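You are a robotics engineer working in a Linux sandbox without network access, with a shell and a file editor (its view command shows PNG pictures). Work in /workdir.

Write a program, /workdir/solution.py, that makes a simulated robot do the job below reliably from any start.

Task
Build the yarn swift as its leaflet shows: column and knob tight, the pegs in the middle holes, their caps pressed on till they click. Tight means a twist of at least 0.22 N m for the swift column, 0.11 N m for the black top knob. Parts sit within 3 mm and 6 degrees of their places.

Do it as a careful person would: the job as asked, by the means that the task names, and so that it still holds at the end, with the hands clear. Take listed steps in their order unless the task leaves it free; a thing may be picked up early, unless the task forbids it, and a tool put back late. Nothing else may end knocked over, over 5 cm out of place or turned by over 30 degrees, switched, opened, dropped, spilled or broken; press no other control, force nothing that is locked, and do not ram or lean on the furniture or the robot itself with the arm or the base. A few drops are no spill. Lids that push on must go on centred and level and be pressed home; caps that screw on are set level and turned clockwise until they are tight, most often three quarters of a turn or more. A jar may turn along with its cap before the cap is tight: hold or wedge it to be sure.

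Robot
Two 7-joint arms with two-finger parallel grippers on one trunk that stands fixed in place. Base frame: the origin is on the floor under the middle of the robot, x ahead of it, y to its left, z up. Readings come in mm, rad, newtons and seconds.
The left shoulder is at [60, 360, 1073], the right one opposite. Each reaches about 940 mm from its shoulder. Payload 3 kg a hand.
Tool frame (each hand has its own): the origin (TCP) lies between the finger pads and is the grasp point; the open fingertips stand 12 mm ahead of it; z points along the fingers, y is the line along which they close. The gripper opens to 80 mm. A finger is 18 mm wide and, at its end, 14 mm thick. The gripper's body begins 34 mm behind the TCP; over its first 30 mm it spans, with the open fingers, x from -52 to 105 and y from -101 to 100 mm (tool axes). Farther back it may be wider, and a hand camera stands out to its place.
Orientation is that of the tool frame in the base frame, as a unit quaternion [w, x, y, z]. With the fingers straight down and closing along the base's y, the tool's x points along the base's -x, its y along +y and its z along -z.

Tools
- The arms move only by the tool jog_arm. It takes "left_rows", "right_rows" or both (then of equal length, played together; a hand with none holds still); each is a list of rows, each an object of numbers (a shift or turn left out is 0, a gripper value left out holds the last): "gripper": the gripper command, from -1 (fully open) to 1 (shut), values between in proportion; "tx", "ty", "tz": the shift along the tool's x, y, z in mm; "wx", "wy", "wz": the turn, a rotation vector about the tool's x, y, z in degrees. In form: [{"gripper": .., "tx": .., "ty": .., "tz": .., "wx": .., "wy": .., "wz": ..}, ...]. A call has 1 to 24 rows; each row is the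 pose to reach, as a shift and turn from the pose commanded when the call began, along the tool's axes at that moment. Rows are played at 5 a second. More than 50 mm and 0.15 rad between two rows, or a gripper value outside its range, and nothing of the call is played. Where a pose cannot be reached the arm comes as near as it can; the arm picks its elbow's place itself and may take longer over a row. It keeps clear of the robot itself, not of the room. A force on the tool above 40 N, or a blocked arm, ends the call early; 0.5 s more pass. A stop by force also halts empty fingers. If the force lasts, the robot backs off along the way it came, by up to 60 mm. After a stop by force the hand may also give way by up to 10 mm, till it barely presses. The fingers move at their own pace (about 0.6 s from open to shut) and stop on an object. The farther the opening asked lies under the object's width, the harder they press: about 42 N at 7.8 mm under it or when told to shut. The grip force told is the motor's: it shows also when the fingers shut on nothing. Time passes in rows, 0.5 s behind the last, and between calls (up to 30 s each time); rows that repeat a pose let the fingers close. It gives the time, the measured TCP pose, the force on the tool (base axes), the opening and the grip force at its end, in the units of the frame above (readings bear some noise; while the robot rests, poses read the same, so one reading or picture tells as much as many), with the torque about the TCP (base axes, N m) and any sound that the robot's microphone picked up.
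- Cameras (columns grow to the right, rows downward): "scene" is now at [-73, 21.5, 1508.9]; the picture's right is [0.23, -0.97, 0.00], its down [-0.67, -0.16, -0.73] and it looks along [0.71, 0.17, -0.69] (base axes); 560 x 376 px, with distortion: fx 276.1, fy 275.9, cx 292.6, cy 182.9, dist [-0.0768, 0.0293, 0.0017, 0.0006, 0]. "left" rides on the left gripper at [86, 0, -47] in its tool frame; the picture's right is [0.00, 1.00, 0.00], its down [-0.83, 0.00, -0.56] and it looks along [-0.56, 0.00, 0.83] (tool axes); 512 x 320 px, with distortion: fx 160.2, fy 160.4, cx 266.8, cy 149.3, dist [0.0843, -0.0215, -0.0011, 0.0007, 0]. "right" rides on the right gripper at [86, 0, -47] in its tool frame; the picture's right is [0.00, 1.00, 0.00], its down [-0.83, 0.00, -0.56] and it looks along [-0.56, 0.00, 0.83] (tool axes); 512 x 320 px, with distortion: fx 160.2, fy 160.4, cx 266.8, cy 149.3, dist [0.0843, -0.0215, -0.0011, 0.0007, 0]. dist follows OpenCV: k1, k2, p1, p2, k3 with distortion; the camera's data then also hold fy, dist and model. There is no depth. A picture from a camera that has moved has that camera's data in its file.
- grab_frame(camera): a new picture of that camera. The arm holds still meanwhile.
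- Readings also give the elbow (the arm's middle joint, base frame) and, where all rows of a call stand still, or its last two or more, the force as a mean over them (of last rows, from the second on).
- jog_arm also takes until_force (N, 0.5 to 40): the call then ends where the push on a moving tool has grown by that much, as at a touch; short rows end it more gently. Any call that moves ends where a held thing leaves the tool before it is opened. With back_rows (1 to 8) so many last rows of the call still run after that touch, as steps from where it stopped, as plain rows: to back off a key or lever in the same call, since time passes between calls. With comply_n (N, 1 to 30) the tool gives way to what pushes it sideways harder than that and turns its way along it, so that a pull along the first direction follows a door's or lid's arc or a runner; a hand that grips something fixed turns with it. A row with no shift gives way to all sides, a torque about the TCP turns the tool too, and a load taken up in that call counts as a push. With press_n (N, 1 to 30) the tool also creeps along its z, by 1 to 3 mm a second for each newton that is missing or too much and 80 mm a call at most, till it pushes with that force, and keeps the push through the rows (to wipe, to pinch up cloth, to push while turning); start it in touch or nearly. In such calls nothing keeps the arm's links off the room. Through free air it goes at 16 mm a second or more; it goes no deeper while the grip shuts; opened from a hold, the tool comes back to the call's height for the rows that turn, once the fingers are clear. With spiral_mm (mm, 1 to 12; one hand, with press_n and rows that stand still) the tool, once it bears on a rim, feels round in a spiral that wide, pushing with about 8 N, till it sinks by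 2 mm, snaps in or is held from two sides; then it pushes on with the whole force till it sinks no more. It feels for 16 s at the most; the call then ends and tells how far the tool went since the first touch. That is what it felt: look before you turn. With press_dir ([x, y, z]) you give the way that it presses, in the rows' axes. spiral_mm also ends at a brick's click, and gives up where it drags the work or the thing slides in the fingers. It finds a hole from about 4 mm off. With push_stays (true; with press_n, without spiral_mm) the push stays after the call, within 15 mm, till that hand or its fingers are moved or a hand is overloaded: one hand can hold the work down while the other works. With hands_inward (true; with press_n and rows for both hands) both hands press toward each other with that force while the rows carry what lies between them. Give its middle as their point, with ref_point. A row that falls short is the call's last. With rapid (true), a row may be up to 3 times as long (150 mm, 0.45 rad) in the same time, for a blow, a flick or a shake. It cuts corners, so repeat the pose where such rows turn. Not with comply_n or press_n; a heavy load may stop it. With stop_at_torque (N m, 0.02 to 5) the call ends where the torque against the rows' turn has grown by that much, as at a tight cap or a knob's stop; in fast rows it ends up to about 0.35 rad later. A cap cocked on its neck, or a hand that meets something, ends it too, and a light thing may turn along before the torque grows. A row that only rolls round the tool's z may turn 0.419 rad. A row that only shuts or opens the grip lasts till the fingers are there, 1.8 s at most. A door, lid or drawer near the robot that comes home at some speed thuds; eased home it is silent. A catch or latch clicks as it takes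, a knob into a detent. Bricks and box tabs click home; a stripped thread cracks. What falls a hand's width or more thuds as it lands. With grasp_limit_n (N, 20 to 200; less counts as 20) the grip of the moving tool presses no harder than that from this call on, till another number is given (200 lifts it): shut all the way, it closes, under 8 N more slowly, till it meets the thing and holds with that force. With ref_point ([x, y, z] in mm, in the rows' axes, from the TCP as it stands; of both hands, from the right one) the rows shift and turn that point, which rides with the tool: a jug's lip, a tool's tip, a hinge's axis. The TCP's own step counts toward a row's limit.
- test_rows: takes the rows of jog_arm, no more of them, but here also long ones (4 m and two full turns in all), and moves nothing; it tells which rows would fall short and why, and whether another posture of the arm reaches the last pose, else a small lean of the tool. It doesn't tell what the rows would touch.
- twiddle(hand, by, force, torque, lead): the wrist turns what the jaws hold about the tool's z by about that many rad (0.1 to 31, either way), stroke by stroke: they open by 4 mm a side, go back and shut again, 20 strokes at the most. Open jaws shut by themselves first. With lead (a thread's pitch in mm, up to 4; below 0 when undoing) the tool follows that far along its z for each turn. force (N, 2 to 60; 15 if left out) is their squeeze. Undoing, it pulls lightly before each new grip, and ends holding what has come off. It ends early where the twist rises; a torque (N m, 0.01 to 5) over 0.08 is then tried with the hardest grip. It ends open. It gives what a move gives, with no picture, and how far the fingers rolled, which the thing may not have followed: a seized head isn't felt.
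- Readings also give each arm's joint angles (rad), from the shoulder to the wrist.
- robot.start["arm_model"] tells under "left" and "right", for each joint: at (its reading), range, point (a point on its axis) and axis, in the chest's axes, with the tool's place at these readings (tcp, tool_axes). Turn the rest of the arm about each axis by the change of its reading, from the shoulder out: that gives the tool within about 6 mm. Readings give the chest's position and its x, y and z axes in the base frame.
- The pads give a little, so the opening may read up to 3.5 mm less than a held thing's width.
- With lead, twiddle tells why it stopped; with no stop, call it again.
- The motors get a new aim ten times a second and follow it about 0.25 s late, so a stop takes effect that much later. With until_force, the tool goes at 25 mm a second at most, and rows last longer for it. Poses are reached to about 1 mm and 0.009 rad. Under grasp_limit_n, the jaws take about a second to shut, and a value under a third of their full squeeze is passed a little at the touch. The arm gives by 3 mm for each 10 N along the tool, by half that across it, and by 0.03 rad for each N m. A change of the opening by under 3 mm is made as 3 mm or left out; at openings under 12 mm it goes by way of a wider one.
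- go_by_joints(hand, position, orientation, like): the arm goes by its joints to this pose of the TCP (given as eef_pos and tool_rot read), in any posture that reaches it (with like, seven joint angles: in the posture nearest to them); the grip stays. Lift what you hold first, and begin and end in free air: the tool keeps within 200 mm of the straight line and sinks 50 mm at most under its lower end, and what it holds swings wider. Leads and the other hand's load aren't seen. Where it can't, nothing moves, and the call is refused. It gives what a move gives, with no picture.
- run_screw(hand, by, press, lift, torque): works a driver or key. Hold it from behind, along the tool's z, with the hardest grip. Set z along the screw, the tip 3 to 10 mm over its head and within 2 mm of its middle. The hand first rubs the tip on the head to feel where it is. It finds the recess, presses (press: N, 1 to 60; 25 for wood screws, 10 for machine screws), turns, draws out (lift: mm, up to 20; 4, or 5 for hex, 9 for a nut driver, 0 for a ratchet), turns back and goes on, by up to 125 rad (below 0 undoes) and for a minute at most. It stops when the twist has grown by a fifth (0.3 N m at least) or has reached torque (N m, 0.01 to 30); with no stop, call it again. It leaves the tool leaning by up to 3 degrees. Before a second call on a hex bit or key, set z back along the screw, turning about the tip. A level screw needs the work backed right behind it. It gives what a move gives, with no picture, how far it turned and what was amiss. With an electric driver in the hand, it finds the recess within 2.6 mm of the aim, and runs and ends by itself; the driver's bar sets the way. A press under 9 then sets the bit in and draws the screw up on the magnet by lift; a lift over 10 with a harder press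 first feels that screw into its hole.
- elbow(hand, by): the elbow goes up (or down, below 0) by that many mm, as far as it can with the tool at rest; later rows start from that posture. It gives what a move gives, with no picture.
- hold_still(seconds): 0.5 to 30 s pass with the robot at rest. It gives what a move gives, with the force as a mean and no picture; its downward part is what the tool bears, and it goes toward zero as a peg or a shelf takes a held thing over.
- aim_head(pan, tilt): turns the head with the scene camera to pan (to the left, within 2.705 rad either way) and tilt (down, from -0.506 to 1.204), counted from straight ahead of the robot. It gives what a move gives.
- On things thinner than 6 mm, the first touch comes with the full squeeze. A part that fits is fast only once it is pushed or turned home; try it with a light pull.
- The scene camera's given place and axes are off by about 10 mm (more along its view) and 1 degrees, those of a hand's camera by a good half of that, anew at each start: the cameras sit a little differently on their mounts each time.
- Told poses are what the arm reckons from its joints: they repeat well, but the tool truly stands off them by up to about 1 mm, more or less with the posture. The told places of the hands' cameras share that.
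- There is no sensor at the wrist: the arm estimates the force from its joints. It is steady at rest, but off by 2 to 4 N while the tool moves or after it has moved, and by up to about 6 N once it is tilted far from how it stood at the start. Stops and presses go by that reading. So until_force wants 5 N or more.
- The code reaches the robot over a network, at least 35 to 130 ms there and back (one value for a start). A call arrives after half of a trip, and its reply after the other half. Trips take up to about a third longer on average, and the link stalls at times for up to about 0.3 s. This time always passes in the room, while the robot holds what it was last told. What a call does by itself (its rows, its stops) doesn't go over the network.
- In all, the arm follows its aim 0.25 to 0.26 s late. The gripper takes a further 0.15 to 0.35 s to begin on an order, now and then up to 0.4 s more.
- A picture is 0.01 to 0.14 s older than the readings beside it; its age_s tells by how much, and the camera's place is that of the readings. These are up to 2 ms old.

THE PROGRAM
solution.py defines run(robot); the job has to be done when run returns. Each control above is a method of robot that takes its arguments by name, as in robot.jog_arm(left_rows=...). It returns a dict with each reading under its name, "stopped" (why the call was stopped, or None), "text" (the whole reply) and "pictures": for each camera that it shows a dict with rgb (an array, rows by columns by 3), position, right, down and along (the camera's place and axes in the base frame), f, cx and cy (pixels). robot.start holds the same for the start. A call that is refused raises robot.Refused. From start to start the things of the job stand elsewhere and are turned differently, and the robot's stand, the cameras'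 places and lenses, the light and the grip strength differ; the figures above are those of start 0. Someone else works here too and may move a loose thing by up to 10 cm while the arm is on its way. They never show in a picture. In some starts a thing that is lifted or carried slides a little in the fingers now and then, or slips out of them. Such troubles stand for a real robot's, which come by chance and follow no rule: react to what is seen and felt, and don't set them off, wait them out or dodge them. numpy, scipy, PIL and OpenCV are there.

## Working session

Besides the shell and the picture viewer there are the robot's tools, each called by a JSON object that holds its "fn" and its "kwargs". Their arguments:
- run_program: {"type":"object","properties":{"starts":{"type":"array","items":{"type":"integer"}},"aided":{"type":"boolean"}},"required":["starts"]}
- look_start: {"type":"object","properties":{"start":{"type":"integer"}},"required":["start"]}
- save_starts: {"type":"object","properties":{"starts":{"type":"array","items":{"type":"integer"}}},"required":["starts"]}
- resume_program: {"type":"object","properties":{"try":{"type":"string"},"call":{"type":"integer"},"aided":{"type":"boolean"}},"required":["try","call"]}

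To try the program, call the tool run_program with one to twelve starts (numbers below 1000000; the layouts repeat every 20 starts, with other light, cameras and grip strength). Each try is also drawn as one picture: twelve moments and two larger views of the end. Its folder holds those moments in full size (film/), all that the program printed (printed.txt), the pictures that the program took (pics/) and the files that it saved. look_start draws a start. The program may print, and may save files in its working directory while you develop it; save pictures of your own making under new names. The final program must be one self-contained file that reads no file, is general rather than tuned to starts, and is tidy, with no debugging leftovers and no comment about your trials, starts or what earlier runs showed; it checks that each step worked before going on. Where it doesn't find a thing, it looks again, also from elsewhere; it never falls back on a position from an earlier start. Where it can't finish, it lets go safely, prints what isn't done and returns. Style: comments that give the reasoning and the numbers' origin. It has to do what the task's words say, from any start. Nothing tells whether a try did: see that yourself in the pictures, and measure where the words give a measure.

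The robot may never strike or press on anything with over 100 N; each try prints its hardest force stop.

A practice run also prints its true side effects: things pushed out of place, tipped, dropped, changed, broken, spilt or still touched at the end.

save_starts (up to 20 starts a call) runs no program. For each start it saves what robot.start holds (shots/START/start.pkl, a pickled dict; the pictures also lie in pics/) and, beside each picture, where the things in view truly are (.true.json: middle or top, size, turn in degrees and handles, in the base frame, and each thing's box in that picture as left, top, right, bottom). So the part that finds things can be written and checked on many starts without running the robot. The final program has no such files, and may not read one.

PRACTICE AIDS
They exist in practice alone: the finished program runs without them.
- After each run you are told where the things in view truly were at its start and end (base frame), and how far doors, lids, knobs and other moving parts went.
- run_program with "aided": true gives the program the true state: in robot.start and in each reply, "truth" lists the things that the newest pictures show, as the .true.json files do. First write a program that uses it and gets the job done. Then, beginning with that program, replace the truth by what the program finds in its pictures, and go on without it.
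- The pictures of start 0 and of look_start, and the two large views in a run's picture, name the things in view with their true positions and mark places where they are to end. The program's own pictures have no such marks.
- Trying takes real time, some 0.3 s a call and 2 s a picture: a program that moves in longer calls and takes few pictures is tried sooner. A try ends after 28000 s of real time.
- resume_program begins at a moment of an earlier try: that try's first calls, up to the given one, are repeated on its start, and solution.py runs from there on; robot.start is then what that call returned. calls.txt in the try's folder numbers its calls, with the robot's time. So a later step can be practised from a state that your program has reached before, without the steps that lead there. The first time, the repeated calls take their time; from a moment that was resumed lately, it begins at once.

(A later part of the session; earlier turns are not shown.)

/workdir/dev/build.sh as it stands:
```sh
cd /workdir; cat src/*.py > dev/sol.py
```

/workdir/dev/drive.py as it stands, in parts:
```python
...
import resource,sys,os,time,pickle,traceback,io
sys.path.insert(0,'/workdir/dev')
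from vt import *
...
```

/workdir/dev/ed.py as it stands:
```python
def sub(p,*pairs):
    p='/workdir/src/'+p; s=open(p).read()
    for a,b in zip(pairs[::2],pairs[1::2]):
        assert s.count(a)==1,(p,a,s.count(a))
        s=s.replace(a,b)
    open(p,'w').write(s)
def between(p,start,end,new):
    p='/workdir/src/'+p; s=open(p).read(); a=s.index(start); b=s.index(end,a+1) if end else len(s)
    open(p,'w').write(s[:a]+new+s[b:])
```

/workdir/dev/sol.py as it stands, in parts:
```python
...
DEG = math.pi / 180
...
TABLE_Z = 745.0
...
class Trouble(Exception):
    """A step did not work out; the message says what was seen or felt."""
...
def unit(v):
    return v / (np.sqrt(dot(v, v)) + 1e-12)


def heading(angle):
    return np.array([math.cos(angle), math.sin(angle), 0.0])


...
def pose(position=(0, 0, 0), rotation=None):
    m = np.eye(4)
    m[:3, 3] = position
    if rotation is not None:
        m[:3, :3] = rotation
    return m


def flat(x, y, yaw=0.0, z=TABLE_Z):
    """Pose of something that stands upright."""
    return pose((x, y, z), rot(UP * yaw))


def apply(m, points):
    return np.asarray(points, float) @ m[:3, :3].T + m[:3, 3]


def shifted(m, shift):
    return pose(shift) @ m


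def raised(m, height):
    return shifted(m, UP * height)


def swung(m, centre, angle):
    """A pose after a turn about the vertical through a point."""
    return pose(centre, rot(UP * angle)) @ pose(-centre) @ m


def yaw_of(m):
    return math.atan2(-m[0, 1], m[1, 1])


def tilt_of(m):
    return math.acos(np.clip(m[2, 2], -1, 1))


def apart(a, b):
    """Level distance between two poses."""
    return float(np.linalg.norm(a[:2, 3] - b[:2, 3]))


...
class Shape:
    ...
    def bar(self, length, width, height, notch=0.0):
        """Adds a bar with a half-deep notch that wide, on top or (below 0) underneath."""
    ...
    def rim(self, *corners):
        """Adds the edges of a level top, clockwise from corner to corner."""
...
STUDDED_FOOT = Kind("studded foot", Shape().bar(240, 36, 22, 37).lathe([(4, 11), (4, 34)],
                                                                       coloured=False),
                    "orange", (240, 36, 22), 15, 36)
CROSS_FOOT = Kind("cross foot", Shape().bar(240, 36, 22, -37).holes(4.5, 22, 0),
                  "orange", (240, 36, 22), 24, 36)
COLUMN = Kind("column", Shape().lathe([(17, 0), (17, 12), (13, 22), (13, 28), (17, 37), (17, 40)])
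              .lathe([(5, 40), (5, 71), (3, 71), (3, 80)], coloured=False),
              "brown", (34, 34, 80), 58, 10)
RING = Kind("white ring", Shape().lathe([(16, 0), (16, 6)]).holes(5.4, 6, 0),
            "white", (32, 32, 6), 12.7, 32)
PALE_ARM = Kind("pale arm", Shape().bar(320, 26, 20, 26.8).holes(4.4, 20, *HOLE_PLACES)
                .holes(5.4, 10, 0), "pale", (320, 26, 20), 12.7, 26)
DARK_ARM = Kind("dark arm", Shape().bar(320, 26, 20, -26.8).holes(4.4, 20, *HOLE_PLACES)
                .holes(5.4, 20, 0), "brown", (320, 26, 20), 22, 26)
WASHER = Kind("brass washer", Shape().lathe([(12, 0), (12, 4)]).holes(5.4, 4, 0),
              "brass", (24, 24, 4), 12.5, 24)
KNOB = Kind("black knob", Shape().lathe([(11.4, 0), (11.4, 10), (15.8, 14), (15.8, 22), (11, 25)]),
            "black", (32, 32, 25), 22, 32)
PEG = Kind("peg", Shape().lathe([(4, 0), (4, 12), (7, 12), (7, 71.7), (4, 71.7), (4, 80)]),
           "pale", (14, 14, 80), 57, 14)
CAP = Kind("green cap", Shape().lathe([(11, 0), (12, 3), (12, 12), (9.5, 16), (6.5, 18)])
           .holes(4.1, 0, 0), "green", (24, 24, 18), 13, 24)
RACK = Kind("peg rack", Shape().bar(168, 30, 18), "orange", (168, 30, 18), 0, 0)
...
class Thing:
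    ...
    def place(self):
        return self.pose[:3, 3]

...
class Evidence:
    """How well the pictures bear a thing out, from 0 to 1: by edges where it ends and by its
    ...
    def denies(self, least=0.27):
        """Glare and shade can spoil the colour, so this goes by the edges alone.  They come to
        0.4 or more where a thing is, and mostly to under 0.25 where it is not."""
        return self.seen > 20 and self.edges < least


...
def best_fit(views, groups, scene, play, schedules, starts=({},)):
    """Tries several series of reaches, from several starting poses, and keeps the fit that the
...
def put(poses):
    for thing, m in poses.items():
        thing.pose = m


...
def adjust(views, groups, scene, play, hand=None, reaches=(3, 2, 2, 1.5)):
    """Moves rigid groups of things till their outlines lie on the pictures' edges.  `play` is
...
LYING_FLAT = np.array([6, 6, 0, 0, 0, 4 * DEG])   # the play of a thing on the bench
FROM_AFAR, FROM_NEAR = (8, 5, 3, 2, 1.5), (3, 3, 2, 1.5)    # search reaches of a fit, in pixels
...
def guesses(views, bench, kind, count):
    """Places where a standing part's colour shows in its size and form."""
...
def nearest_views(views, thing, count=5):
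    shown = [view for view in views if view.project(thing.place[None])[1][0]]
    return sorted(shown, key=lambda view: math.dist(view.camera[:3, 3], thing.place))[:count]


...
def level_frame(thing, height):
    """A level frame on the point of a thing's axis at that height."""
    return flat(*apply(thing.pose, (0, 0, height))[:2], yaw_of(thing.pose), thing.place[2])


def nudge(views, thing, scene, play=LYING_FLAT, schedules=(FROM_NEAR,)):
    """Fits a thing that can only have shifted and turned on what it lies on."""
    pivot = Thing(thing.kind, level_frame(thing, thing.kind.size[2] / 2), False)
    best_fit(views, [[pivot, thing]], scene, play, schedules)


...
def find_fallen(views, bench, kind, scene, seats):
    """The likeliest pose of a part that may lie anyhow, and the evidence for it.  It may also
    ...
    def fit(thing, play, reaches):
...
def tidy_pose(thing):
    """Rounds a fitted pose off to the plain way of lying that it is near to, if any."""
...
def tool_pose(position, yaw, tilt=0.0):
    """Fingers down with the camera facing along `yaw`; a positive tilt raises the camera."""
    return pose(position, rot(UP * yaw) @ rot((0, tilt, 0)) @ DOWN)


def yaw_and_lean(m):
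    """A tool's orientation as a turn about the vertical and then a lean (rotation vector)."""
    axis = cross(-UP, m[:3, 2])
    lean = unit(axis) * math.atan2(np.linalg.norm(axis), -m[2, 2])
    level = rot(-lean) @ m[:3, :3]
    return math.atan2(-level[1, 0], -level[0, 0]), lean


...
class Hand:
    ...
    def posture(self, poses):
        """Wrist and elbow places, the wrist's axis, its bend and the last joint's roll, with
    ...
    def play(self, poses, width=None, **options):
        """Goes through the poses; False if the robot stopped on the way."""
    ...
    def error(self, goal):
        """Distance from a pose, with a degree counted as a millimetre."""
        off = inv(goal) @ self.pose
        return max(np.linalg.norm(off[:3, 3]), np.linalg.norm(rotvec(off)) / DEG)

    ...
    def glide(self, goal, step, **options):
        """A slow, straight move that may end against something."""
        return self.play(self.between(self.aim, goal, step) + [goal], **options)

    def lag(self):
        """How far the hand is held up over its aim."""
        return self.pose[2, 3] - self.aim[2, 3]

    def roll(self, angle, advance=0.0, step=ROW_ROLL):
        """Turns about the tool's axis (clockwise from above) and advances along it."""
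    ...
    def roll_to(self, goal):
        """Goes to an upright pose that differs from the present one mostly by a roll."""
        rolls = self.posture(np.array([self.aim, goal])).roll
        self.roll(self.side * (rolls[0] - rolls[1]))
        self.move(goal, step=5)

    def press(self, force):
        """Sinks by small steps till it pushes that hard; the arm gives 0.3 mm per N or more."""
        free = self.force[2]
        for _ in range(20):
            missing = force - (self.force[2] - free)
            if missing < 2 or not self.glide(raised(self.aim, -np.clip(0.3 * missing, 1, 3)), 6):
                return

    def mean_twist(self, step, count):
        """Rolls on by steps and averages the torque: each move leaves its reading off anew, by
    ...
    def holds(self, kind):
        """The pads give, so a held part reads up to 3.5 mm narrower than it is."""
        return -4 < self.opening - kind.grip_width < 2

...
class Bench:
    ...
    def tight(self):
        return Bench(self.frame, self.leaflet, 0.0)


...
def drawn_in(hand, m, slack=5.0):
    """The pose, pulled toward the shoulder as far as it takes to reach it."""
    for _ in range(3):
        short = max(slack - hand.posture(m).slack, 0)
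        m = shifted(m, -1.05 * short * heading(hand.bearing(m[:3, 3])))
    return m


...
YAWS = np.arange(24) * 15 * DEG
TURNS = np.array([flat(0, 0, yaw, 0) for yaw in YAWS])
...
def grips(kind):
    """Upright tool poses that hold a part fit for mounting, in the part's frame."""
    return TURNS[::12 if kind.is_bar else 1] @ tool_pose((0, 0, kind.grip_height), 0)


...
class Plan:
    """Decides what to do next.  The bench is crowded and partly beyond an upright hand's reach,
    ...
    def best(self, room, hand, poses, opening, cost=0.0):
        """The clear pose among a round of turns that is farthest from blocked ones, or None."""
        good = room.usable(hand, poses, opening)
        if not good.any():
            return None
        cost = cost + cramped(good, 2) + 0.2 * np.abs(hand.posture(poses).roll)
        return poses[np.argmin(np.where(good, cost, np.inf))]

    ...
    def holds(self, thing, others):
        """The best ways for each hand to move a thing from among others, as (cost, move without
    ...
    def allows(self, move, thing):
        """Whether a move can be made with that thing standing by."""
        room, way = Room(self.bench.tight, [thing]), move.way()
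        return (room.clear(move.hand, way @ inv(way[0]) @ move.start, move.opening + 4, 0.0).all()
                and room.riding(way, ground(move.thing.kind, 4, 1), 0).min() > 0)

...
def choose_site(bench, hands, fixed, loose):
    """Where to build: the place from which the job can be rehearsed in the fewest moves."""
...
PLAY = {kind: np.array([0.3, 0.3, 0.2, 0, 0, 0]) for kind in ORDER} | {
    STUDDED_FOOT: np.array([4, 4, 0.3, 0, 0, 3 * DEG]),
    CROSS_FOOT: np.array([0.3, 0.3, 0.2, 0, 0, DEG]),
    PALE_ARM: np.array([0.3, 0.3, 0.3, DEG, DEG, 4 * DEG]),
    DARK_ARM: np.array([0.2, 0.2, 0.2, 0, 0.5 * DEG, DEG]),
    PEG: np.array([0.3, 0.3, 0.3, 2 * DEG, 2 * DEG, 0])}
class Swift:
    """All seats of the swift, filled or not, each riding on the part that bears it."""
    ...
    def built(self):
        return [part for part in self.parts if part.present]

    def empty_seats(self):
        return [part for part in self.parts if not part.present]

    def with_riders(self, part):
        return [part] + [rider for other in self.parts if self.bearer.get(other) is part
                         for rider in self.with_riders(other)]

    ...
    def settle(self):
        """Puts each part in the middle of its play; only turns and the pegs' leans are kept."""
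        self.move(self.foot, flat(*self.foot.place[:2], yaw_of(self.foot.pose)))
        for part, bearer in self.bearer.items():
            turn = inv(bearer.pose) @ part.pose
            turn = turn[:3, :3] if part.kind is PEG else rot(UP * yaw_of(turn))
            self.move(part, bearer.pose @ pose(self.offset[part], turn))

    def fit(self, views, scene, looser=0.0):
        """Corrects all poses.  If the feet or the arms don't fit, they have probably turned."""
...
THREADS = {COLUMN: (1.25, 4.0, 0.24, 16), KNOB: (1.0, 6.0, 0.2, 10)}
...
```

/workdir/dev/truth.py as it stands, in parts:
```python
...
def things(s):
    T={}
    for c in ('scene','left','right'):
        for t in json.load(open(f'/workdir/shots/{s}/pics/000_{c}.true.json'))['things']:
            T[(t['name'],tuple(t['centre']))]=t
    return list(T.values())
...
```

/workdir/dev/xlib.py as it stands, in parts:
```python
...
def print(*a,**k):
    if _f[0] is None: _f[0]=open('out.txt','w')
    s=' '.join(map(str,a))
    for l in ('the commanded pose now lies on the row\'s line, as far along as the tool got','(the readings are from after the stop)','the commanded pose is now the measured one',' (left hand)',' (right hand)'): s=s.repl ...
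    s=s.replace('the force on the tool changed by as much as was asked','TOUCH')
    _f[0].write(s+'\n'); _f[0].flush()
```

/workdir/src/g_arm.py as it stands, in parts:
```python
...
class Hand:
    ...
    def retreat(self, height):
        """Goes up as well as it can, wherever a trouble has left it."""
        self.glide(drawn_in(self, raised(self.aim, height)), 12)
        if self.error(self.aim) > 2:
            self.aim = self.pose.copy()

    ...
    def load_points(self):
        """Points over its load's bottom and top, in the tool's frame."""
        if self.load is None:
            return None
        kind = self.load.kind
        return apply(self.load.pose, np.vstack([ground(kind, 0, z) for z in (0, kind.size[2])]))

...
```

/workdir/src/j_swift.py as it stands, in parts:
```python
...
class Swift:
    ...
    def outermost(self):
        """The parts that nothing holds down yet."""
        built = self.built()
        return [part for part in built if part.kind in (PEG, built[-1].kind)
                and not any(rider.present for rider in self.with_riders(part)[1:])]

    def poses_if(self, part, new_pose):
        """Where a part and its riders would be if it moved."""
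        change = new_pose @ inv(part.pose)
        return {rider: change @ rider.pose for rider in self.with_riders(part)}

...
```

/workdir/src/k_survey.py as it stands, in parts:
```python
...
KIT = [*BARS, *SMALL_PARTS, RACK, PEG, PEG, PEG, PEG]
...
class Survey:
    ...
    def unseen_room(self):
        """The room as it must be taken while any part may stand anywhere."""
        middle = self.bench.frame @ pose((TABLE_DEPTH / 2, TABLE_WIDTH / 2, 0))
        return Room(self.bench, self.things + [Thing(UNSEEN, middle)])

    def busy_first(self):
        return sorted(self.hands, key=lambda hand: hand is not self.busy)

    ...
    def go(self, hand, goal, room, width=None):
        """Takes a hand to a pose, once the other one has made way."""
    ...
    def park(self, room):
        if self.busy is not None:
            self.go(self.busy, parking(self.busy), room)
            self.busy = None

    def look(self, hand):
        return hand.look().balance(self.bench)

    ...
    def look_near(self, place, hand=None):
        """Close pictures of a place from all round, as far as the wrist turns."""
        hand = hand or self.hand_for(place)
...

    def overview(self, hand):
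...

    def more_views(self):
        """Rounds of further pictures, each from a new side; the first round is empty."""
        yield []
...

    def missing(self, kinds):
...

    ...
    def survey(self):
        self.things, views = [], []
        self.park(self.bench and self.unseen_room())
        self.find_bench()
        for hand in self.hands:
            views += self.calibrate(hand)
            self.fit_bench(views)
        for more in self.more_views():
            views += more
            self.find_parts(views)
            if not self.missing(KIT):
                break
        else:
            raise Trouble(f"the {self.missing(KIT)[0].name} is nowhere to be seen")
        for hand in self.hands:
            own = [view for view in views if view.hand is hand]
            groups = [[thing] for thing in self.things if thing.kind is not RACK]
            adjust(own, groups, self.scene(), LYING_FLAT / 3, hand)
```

```bash
cd /workdir/dev && python3 - <<'E'
import sys; sys.path.insert(0,'/workdir/dev')
from ed import *
sub('k_survey.py','        self.park(self.bench and self.unseen_room())\n','','        self.things, views = [], []\n','        self.things, self.busy, views = [], None, []\n')
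E
cat > /workdir/src/l_skills.py <<'E'


# ---------------------------------------------------------------------------- handling parts

HIGH = 135.0       # an empty hand looks round from here, over any part that stands on the bench
HOVER = 14.0       # over a part's first contact; this clears the spindle's thread, 9 long
BLOCKED = 1.3      # the arm gives 0.3 mm per N, so this lag behind the aim means about 4 N
TOUCH = 12.0       # N, well over the 6 N by which the arm's force reading can be off
# Heights over its seat where a part first meets the swift and where the fingers have it in.
# The arms rock 8 mm down under a peg or cap, so those show a miss only when taken deeper.
ENTRIES = {STUDDED_FOOT: (0, 0), CROSS_FOOT: (23, 11), COLUMN: (12, 5), RING: (31, 0.5),
           PALE_ARM: (25, 0.5), DARK_ARM: (20, 11), WASHER: (5, 0.5), KNOB: (9, 6),
           PEG: (12, -1), CAP: (8, -4)}
CIRCLES = [[radius * heading(k * math.pi / 4) for k in range(10)] for radius in (1, 1.7, 2.5)]


class Changed(Trouble):
    """Things don't lie as was planned for, but it is known how they do."""


def holding(hand, part_pose, near):
    """The tool's pose that puts its load at a pose, as near to another as symmetry allows."""
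    tool = part_pose @ inv(hand.load.pose)
    turn = yaw_and_lean(near)[0] - yaw_and_lean(tool)[0]
    if hand.load.kind.is_bar:
        turn = round(turn / math.pi) * math.pi
    return swung(tool, part_pose[:3, 3], turn)


class Handler(Survey):
    """Takes parts, moves them about the bench and sets them into their seats."""

    def __init__(self, robot):
        super().__init__(robot)
        self.swift = None
        self.forgotten = []    # things that are to be searched for, where they were last

    def loose(self):
        return [t for t in self.things if t.kind is not RACK and t not in self.swift.parts]

    def forget(self, thing):
        self.things.remove(thing)
        self.forgotten.append(Thing(thing.kind, thing.pose))
        thing.present = thing not in self.swift.parts

    def lost(self, thing):
        self.forget(thing)
        return Trouble(f"the {thing.kind.name} doesn't show where it should be")

    def fit_loose(self, views, thing, schedules):
        if thing.racked:
            pegs = [other for other in self.loose() if other.racked]
            rack = [other for other in self.things if other.kind is RACK]
            best_fit(views, [rack + pegs] + [[peg] for peg in pegs], self.scene(),
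                     [LYING_FLAT] + [PLAY[PEG]] * len(pegs), schedules)
        else:
            nudge(views, thing, self.scene(), LYING_FLAT, schedules)
        return Evidence(views, thing, self.scene())

    def refit(self, views, thing):
        """Corrects a loose thing's pose, or raises Trouble if it isn't there."""
        evidence = self.fit_loose(views, thing, (FROM_NEAR, FROM_AFAR, (16, 12, *FROM_AFAR)))
        if evidence.score < 0.15 and evidence.edges < 0.5:
            raise self.lost(thing)

    def refit_swift(self, views, *checked):
        """Corrects the swift's poses, and checks that it and these parts of it are there."""
        self.swift.fit(views, self.scene())
        found = {part: Evidence(views, part, self.scene()) for part in self.swift.built()}
        for part in checked:
            if found[part].denies():
                raise self.lost(part)
        if sum(evidence.seen * (evidence.edges - 0.3) for evidence in found.values()) < 0:
            raise Trouble("the swift doesn't show where it should be")

    def look_round(self, hand, target):
        """A picture, and a check that the other loose parts in it still lie where they did."""
        views = [self.look(hand)]
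        for thing in self.loose():
            trial = Thing(thing.kind, thing.pose)
            scene = [other for other in self.scene() if other is not thing]
            nudge(views, trial, scene, LYING_FLAT / 2, [(3, 2)])
            if thing is not target and Evidence(views, trial, scene).denies():
                raise self.lost(thing)
        return views

    def grasp(self, move):
        """Takes hold of the part of a move, looking twice on the way down."""
        hand, thing, kind, planned = move.hand, move.thing, move.thing.kind, move.start
        grip = inv(level_frame(thing, kind.grip_height)) @ planned
        hover = max(25, thing.top + 22 - planned[2, 3])
        self.go(hand, raised(planned, max(TABLE_Z + HIGH - planned[2, 3], hover + 20)),
                self.unseen_room(), move.opening)
        self.refit(self.look_round(hand, thing), thing)
        for last in (False, True):
            move.start = level_frame(thing, kind.grip_height) @ grip
            if apart(move.start, planned) > 3:
                raise Changed(f"the {kind.name} lies a little elsewhere")
            if not last:
                hand.move(raised(move.start, hover), step=25)
                self.refit([self.look(hand)], thing)
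        if not hand.glide(move.start, 5, until_force=TOUCH):
            raise Trouble(f"the fingers met something at the {kind.name}")
        hand.grip()
        if not hand.holds(kind):
            raise Trouble(f"the fingers closed to {hand.opening:.0f} mm on the {kind.name}")

    def take(self, move):
        hand, thing = move.hand, move.thing
        self.grasp(move)
        # The pads centre the part, and square it up unless it lies tilted by itself.
        held = thing.pose if thing.fallen else level_frame(thing, thing.kind.grip_height)
        in_hand = inv(move.start) @ held
        in_hand[:3, 3] = apply(inv(hand.pose), held[:3, 3]) * (1, 0, 1)
        hand.load = Thing(thing.kind, in_hand)
        self.things.remove(thing)
        self.look_at_load(hand, lifted=False)
        # Slowly at first: a peg has to come straight out of the rack.
        hand.move(raised(hand.aim, 20), step=7)

    def look_at_load(self, hand, lifted=True):
        """A picture, from which the load's pose in the fingers is corrected.  One camera hardly
        tells a shift along the pads from a slide down them.  So the shift is first measured
        while the part's height is known, and later pictures are searched for a slide alone."""
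        kind = hand.load.kind
        if not hand.holds(kind):
            raise Trouble(f"the {kind.name} slipped out of the fingers")
        view = self.look(hand)
        load, known = view.load[0], view.load[0].pose
        group = [Thing(kind, flat(*view.tool[:2, 3], yaw_of(view.tool), view.tool[2, 3]), False),
                 load]
        turns = np.array([0.2, 0.5, 0.5 * kind.is_bar]) * DEG
        if lifted:
            best_fit([view], [group], self.scene(), [0.15, 0.3, 1, *turns], [(3, 2, 1.5)],
                     [{load: raised(known, -slide)} for slide in (0, 2, 4, 6)])
            if abs(load.place[2] - known[2, 3]) < 1.5:
                load.pose = known
        adjust([view], [group], self.scene(), [1 if lifted else 3, 0.3, 0.15, *turns])
        hand.load.pose = inv(view.tool) @ load.pose
        return view

    def put_down(self, hand, thing):
        """Notes that the hand's load has become that thing."""
        hand.load, thing.present = None, True
        self.things.append(thing)

    def withdraw(self, hand, thing):
        """Lifts the open hand off a thing and looks back at it."""
        hand.move(drawn_in(hand, raised(hand.aim, max(35, thing.top + 22 - hand.aim[2, 3])), 1.0),
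                  step=15)
        return [self.look(hand)]

    def set_down(self, move, anyhow=False):
        hand, target = move.hand, move.target
        self.go(hand, raised(holding(hand, target.pose @ move.release, move.end), 24), self.room())
        self.look_at_load(hand)
        end = holding(hand, target.pose @ move.release, move.end)
        if target.racked:
            self.feel_in(hand, raised(end, 12), [2.5, 5], CIRCLES)
        hand.glide(raised(end, 0.3), 4, until_force=TOUCH)
        if hand.pose[2, 3] > end[2, 3] + 4 and not anyhow:
            raise Trouble(f"the {target.kind.name} met something on its way down")
        hand.grip(move.opening)
        self.put_down(hand, target)
        return self.withdraw(hand, target)

    def carry(self, move):
        self.take(move)
        views = self.set_down(move)
        if move.thing.fallen:
            self.forget(move.target)    # it may have toppled or rolled
        else:
            self.refit(views, move.target)

    def drag(self, move):
        hand, thing = move.hand, move.thing
        self.grasp(move)
        way = move.way()
        tools = raised(way @ inv(way[0]) @ move.start, 0.7)
        arrived = hand.play([*tools, tools[-1]])
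        now = raised(hand.pose @ inv(move.start) @ way[0], -0.7)
        thing.pose = flat(*now[:2, 3], yaw_of(now))
        hand.grip(move.opening)
        if not arrived:
            raise Trouble(f"the {thing.kind.name} met something as it was dragged")
        hand.retreat(70)
        self.refit([self.look(hand)], thing)

    def line_up(self, hand, seat, near):
        """Brings the load over its seat.  Returns the tool's pose at their first contact.  The
        load hides much of the seat, so that is seen from the side first; the last picture shows
        both, so that the camera's and the arm's own errors cancel."""
        def contact():
            entry = apply(seat.pose, (0, 0, ENTRIES[seat.kind][0]))
            return holding(hand, flat(*entry[:2], yaw_of(seat.pose), entry[2]), near)

        room = self.room()
        sides = raised(contact(), HOVER + 20) @ np.array([pose((0, y, 0)) for y in (50, -50, 0)])
        clear = room.clear(hand, sides, hand.opening, 3.0, 5.0, hand.load_points())
        self.go(hand, sides[clear | [False, False, True]][0], room)
        views = [self.look_at_load(hand)]
        self.refit_swift(views)
        hand.move(raised(contact(), HOVER + 20), raised(contact(), HOVER), step=15)
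        views.append(self.look_at_load(hand))
        self.refit_swift(views)
        if tilt_of(seat.pose) > 7 * DEG:
            raise Trouble(f"the seat of the {seat.kind.name} leans")
        return contact()

    def feel_in(self, hand, contact, depths, searches):
        """Lowers the load past its first contact.  Where it bears on a rim, it is led round
        under that light push till it drops in.  Returns whether it got down."""
        hand.move(raised(contact, 2), step=5)
        for depth in depths:
            goal = raised(contact, -depth)
            hand.glide(goal, 1.5)
            for search in searches:
                if hand.lag() > BLOCKED:
                    hand.play([shifted(goal, shift) for shift in search] + [goal] * 2)
            if hand.lag() > BLOCKED:
                return False
        return True

    def insert(self, hand, seat, near):
        """Sets the load into its seat, as far as the fingers take it.  A hole takes it from
        2 mm off; after a miss the aim is varied in the direction that the camera judges worst."""
        kind, depth = seat.kind, ENTRIES[seat.kind][0] - ENTRIES[seat.kind][1]
        for aside in (0, 2, -2, 0, 3.5, -3.5):
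            contact = self.line_up(hand, seat, near) @ pose((aside, 0, 0))
            if kind in (PEG, CAP):
                # Circles would only spin the arms, and a search would drag a peg's top along.
                out = unit((seat.place - self.swift.foot.place) * (1, 1, 0))
                depths, searches = [depth - 1], [np.outer((1, -1, 2, -2), out)] * (kind is PEG)
            else:
                depths, searches = [d for d in (2.5, 5, 7.5) if d < depth + 1], CIRCLES
            down = self.feel_in(hand, contact, depths, searches)
            if down:
                hand.glide(raised(contact, -depth), 4, until_force=TOUCH)
            if not hand.holds(kind):
                raise Trouble(f"the {kind.name} slipped out of the fingers")
            if down and hand.pose[2, 3] < contact[2, 3] - depth + 2.5:
                return
            hand.move(raised(contact, HOVER), step=5)
        raise Trouble(f"the {kind.name} didn't go onto its seat")
E
cat > /workdir/src/m_build.py <<'E'


# ---------------------------------------------------------------------------- the leaflet's steps

STROKE = 270 * DEG     # what is left of the last joint's range with room to spare at both ends
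WIDE = 44.0            # an opening that clears the column's and the knob's rims by 5 a side
RIM_HEIGHT = 52.0      # here the palm is 6 short of pressing on the spindle: 80 + 6 - 34


class Fitter(Handler):
    """Mounts the parts, and presses and screws them home."""

    def __init__(self, robot):
        super().__init__(robot)
        self.unfinished = []    # parts that are on the swift but not yet home

    def reach_for(self, poses, opening, *left_out, cost=0.0):
        """A hand that can take one of these poses, and the best one for it."""
        room = self.room(*left_out)
        for hand in self.busy_first():
            goal = room.best(hand, poses, opening, cost)
            if goal is not None:
                return hand, goal
        raise Trouble(f"no hand can get at the {left_out[0].kind.name}")

    def come_over(self, hand, goal, opening):
        """Brings the open hand to 24 mm over a pose at the swift."""
        goal = raised(goal, 24)
        if apart(hand.aim, goal) < 4:
            hand.move(raised(hand.aim, goal[2, 3] - hand.aim[2, 3]), step=10)
            if abs(hand.opening - opening) > 2:
                hand.grip(opening)
            hand.roll_to(goal)
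        else:
            self.go(hand, goal, self.room(), opening)

    def sweep(self, hand, part, height):
        """The longest clockwise turn that the hand can make over a part: its first pose and its
        angle."""
        poses = flat(*part.place[:2], 0, part.place[2]) @ TURNS @ tool_pose((0, 0, height), 0)
        poses = poses[np.argsort(-hand.side * hand.posture(poses).roll)]
        good = self.room(part).clear(hand, poses, WIDE)
        runs = [list(run) for ok, run in itertools.groupby(range(len(poses)), good.take) if ok]
        run = max(runs, key=len, default=[])
        if len(run) < 5:
            raise Trouble(f"there is no room to turn the {part.kind.name}")
        return poses[run[0]], min((len(run) - 1) * YAWS[1], STROKE)

    def wind_back(self, hand, part, height):
        """Brings the open fingers round a threaded part for a new stroke; returns its angle."""
        start, angle = self.sweep(hand, part, height)
        self.come_over(hand, start, WIDE)
        self.refit_swift([self.look(hand)])
        hand.move(shifted(start, (part.place - start[:3, 3]) * (1, 1, 0)), step=8)
        return angle

    def clutch(self, hand, part, width, limit):
        hand.grip(limit=limit)
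        if not -4 < hand.opening - width < 2:
            raise Trouble(f"the fingers closed to {hand.opening:.0f} mm on the {part.kind.name}")

    def run_down(self, hand, part, angle):
        """One stroke that screws the held part on, but leaves the last quarter turn."""
        pitch = THREADS[part.kind][0]
        advance = min(pitch * angle / math.tau, self.swift.rise[part.kind] - pitch / 4)
        self.swift.rise[part.kind] -= advance
        self.swift.settle()
        # A push of about 8 N makes the thread take, and keeps the feet from turning along.
        hand.glide(raised(hand.aim, -2.5), 2.5)
        hand.roll(math.tau * advance / pitch, advance)
        hand.grip(WIDE)

    def tighten_column(self, hand, column):
        """One stroke; returns whether the column is tight.  The bare feet would turn along too
        soon, so the palm presses on the spindle while the fingers hold the column's rim.  They
        slip on it at 0.23 to 0.37 N m, by the grip's strength, which spares the thread.  The
        arm's reading, good to 0.07 N m after its bias is taken off, tells that from running free."""
        angle, step, count = self.wind_back(hand, column, RIM_HEIGHT), 2 * DEG, 24
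        if not hand.press(29, 10):
            raise Trouble("the palm doesn't meet the column's spindle")
        self.clutch(hand, column, 34, 35)
        hand.roll(angle - count * step, step=0.15)
        twist = hand.mean_twist(step, count)
        hand.grip(WIDE)
        hand.move(raised(hand.aim, 20), step=5)
        hand.roll(-count * step)
        twist -= hand.mean_twist(step, count)
        print(f"The column takes a twist of {twist:.2f} N m.")
        return twist > 0.15

    def tighten_knob(self, hand, knob):
        """One stroke; returns whether the knob is tight.  It is turned by small steps till the
        feet follow, which takes about 0.27 N m through both threads."""
        def followed(views):
            self.refit_swift(views)
            return yaw_of(inv(self.swift.foot.pose) @ before) > 2.5 * DEG

        angle, step = self.wind_back(hand, knob, KNOB.grip_height), 8 * DEG
        before = self.swift.foot.pose
        self.clutch(hand, knob, KNOB.grip_width, 30)
        for _ in range(int(angle / step)):
            hand.roll(step, THREADS[KNOB][0] * step / math.tau)
            if followed([self.look(hand)]):
                break
        hand.grip(WIDE)
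        return followed(self.withdraw(hand, knob))

    def screw_home(self, part):
        kind = part.kind
        hand, _ = self.reach_for(part.pose @ grips(kind), WIDE, part)
        while self.swift.rise[kind] > 0.3 * THREADS[kind][0]:
            angle = self.wind_back(hand, part, kind.grip_height)
            self.clutch(hand, part, kind.grip_width, 20)
            self.run_down(hand, part, angle)
        self.swift.rise[kind] = 0.0
        self.swift.settle()
        tighten = self.tighten_column if kind is COLUMN else self.tighten_knob
        if not any(tighten(hand, part) for _ in range(6)):
            raise Trouble(f"the {kind.name} doesn't get tight")

    def press_flush(self, bar):
        """A lapping bar was let go half way down, and may have caught and tilted.  The wide open
        fingers, one on each half of it, push it level and flush, and shift it to and fro if it
        still catches."""
        poses = bar.pose @ TURNS[6::12] @ tool_pose((0, 0, bar.kind.size[2] + 13), 0)
        hand, flush = self.reach_for(poses, 80, bar)
        self.come_over(hand, flush, 80)
        for _ in range(5):
            hand.glide(raised(flush, -4.5), 3, until_force=TOUCH)
            if hand.pose[2, 3] < flush[2, 3] + 0.5:
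                return
            caught = raised(flush, hand.pose[2, 3] - 4 - flush[2, 3])
            hand.play([caught @ pose((0, y, 0)) for y in (0, 2, 2, -2, -2, 0, 0)])
        raise Trouble(f"the {bar.kind.name} doesn't go flush")

    def click_on(self, hand, cap):
        """Pushes the held cap down till it snaps, at 14 to 18 N.  The arms rock down by 9 mm
        under that and must be level again when the fingers open, or the peg is thrown up."""
        hand.press(26, 12)
        self.swift.settle()
        rest = holding(hand, cap.pose, hand.aim)
        hand.glide(raised(rest, min(hand.pose[2, 3] + 9 - rest[2, 3], 0)), 2)

    def press_cap(self, cap):
        """Presses a cap that hasn't clicked with the shut fingers' tips."""
        self.swift.settle()
        poses = cap.pose @ TURNS @ tool_pose((0, 0, CAP.size[2] + 12 + 10), 0)
        hand, over = self.reach_for(poses, 0, cap)
        self.come_over(hand, over, 0)
        hand.move(over, step=8)
        pressed = hand.press(27, 10 + 14)
        hand.glide(raised(over, 2), 1.5)
        if not pressed:
            raise Trouble("the fingers found nothing to press at a cap")

    def swing_back(self, hand):
        """Turns the arms back into place by the peg or cap that the hand holds."""
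        askew, centre = self.swift.askew(), self.swift.foot.place
        angles = np.linspace(0, -askew, 2 + int(abs(askew) / (2 * DEG)))
        way = [pose(swung(hand.aim, centre, angle)[:3, 3], hand.aim[:3, :3]) for angle in angles]
        room = self.room(*self.swift.built())
        if abs(askew) > 2 * DEG and room.clear(hand, np.array(way), hand.opening + 16).all():
            hand.move(*way[1:])
            arm = self.swift.part(PALE_ARM)
            put(self.swift.poses_if(arm, swung(arm.pose, centre, -askew)))

    def set_straight(self, peg):
        """Shuts the fingers round where a peg should stand, which rights it if it is wedged, and
        turns the arms back by it."""
        lean, riders = unit(peg.pose[:3, 2] * (1, 1, 0)), self.swift.with_riders(peg)
        top = [part for part in riders if part.present][-1]
        self.swift.settle()
        poses = top.pose @ grips(top.kind)
        hand, goal = self.reach_for(poses, 76, *riders, cost=8 * np.abs(poses[:, :3, 0] @ lean))
        self.go(hand, raised(goal, 45), self.room(), 76)
        if not hand.glide(goal, 5, until_force=TOUCH):
            raise Trouble("the fingers met something at a peg")
        self.clutch(hand, top, top.kind.grip_width, 20)
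        self.swing_back(hand)
        hand.grip(top.kind.grip_width + 16)

    def mount(self, move):
        hand, seat, kind = move.hand, move.target, move.thing.kind
        near, angle = self.sweep(hand, seat, kind.grip_height) if kind in THREADS else (move.end, 0)
        self.take(move)
        if kind is STUDDED_FOOT:
            return self.refit_swift(self.set_down(move), seat)
        clicks = hand.clicks
        self.insert(hand, seat, near)
        if kind is CAP and hand.clicks == clicks:
            self.click_on(hand, seat)
        self.put_down(hand, seat)
        if kind in (CROSS_FOOT, DARK_ARM, *THREADS) or kind is CAP and hand.clicks == clicks:
            self.unfinished.append(seat)
        if kind in THREADS:
            return self.run_down(hand, seat, angle)
        if kind in (PEG, CAP):
            self.swing_back(hand)
        hand.grip(move.opening)
        if seat not in self.unfinished:
            self.refit_swift(self.withdraw(hand, seat), seat)

    def finish(self, part):
        """Whatever it takes to get a part home that is on its seat."""
        work = {CROSS_FOOT: self.press_flush, DARK_ARM: self.press_flush, COLUMN: self.screw_home,
                KNOB: self.screw_home, PEG: self.set_straight, CAP: self.press_cap}.get(part.kind)
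        if work and part.present:
            work(part)
            self.refit_swift(self.withdraw(self.busy, part), part)
        self.unfinished.remove(part)
E
cat > /workdir/src/n_run.py <<'E'


# ---------------------------------------------------------------------------- the whole job

MOST_STEPS, MOST_TROUBLES = 120, 14    # a job that goes smoothly takes about 30 steps


class Builder(Fitter):
    """Decides on each next step, and takes stock anew after any trouble."""

    def __init__(self, robot):
        super().__init__(robot)
        self.move = None         # the one under way
        self.unsure = False      # whether things may no longer be where they are thought to be
        self.straightened = []   # pegs, once for each time
        self.done = False

    def prepare(self):
        self.survey()
        rack = [thing for thing in self.things if thing.kind is RACK]
        loose = [thing for thing in self.things if thing.kind is not RACK]
        self.swift = Swift(choose_site(self.bench, self.hands, rack, loose))

    def next_move(self):
        loose, seats = self.loose(), self.swift.empty_seats()
        if all(thing.kind is not seats[0].kind for thing in loose):
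            raise Trouble(f"the {seats[0].kind.name} is nowhere to be seen")
        fixed = [thing for thing in self.things if thing not in loose]
        for _ in range(2):
            move = Plan(self.bench, self.hands, fixed, loose, seats).next_move()
            if move:
                return move
            for hand in self.hands:
                hand.mishaps.clear()
        raise Trouble(f"no hand can get the {seats[0].kind.name} to its seat")

    def make(self, move):
        self.move = move
        try:
            {"mount": self.mount, "carry": self.carry, "drag": self.drag}[move.how](move)
        except Changed:
            pass
        except Trouble:
            move.hand.mishaps += [move.start, move.end]
            raise

    def straighten(self, pegs):
        """Puts one of these pegs down for setting straight, unless that was done thrice."""
        peg = min(pegs, key=self.straightened.count, default=None)
        if peg is not None and self.straightened.count(peg) < 3:
            self.straightened.append(peg)
            self.unfinished.append(peg)

    def inspect(self):
        """The last look, from all round."""
        swift = self.swift
        self.refit_swift(self.look_near(swift.foot.place), *swift.outermost())
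        pegs = [part for part in swift.parts if part.kind is PEG]
        self.straighten(swift.leaning or pegs * (abs(swift.askew()) > 3.5 * DEG))
        self.done = not self.unfinished

    def free_hand(self):
        """Puts back what the hand still holds, and lifts it clear of whatever has happened."""
        hand, move = self.busy, self.move
        if hand is None:
            return
        if hand.error(hand.aim) > 15:
            hand.aim = hand.pose.copy()
        if hand.load and hand.holds(hand.load.kind):
            hand.retreat(40)
            self.set_down(replace(move, target=move.thing, end=move.start, release=np.eye(4)), True)
        else:
            hand.load = None
            hand.grip(min(hand.opening + 10, 80))
        hand.retreat(max(TABLE_Z + 200 - hand.aim[2, 3], 0))

    def check_swift(self, views):
        swift, foot = self.swift, self.swift.foot
        swift.fit(views, self.scene())
        if Evidence(views, foot, self.scene()).denies() and len(swift.built()) > 1:
            starts = [swift.poses_if(foot, guess.pose @ turn) for turn in TURNS[:7:6]
                      for guess in guesses(views, self.bench, STUDDED_FOOT, 3)]
            best_fit(views, [swift.parts], self.scene(), LYING_FLAT, [FROM_AFAR], [{}, *starts])
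            swift.fit(views, self.scene())
        for part in swift.outermost():
            if Evidence(views, part, self.scene()).denies():
                self.forget(part)

    def seek(self, views, kind):
        """Searches for a part that may lie anyhow, and looks closely at the likeliest place."""
        seats = [seat for seat in self.swift.empty_seats() if seat.kind is kind
                 and self.swift.bearer.get(seat, seat).present]
        hints = [raised(seat.pose, height) for seat in seats for height in (0, *ENTRIES[kind])]
        hints += [thing.pose for thing in self.forgotten if thing.kind is kind]
        guess, _ = find_fallen(views, self.bench, kind, self.scene(), hints)
        if guess is None:
            return
        self.things.append(guess)    # the hand has to keep clear of it meanwhile
        try:
            views += self.look_near(guess.middle)
        finally:
            self.things.remove(guess)
        thing, evidence = find_fallen(views, self.bench, kind, self.scene(), hints + [guess.pose])
        if evidence.score < 0.25 or evidence.seen < 12:
            return
        for seat in seats:
            off = inv(seat.pose) @ thing.pose
            height = max(ENTRIES[kind][1], 0) + (7.5 if kind is PEG else 2.5)
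            if math.hypot(*off[:2, 3]) < 4 and -3 < off[2, 3] < height and tilt_of(off) < 0.35:
                if kind is PALE_ARM:
                    put(self.swift.poses_if(seat, seat.pose @ flat(0, 0, yaw_of(off), 0)))
                seat.present = True
                self.things.append(seat)
                self.unfinished += [seat] * (seat not in self.unfinished)
                return
        if not thing.racked:
            tidy_pose(thing)
            nudge(nearest_views(views, thing), thing, self.scene())
        self.things.append(thing)

    def take_stock(self):
        """Looks the bench over, and searches for whatever isn't where it was."""
        views = [view for hand in self.busy_first() for view in self.overview(hand)]
        if self.swift.built():
            self.check_swift(views)
        for thing in self.loose():
            evidence = self.fit_loose(nearest_views(views, thing), thing, [FROM_NEAR])
            if evidence.seen > 8 and evidence.score < 0.2:
                self.forget(thing)
        for more in self.more_views():
            views += more
            for kind in self.missing(KIT):
                self.seek(views, kind)
            if not self.missing(KIT):
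                break
        self.forgotten = []

    def step(self):
        if self.unsure or self.forgotten:
            self.free_hand()
            if self.swift:
                self.take_stock()
            self.unsure = False
        elif self.swift is None:
            self.prepare()
        elif self.unfinished:
            self.finish(self.unfinished[0])
        elif self.swift.empty_seats():
            self.make(self.next_move())
            self.straighten(self.swift.leaning)
        else:
            self.inspect()

    def build(self):
        troubles = 0
        for _ in range(MOST_STEPS):
            try:
                self.step()
            except (Trouble, self.robot.Refused) as trouble:
                print(f"Trouble: {trouble}.")
                troubles, self.unsure = troubles + 1, True
            if self.done or troubles > MOST_TROUBLES:
                return

    def leave(self):
        """Takes the hands away, empty."""
        try:
            if not self.done:
                self.free_hand()
            self.park(self.busy and self.unseen_room())
        except (Trouble, self.robot.Refused) as trouble:
            print(f"The hand could not be taken all the way back: {trouble}.")

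    def report(self):
        if self.swift is None:
            return "Not done: the swift wasn't begun."
        swift = self.swift
        faults = [f"the {part.kind.name} isn't on" for part in swift.empty_seats()]
        faults += [f"the {part.kind.name} isn't home" for part in self.unfinished]
        faults += ["a peg leans"] * len(swift.leaning)
        if self.done and not faults:
            return "The yarn swift is built."
        return "Not done: " + ("; ".join(faults) or "the last check") + "."


def run(robot):
    builder = Builder(robot)
    try:
        builder.build()
    finally:
        builder.leave()
        print(builder.report())
E
sh build.sh; python3 -m pyflakes sol.py 2>&1 | head; python3 -c "import sol"; awk 'length>100{print FILENAME": "FNR": "length}' ../src/*.py
```

```text
python3.13: No module named pyflakes
../src/c_view.py: 80: 102
../src/d_fit.py: 47: 102
../src/d_fit.py: 166: 101
../src/h_room.py: 78: 101
../src/h_room.py: 153: 101
../src/h_room.py: 158: 101
../src/i_plan.py: 115: 106
../src/i_plan.py: 125: 102
../src/i_plan.py: 367: 103
../src/m_build.py: 77: 101
```

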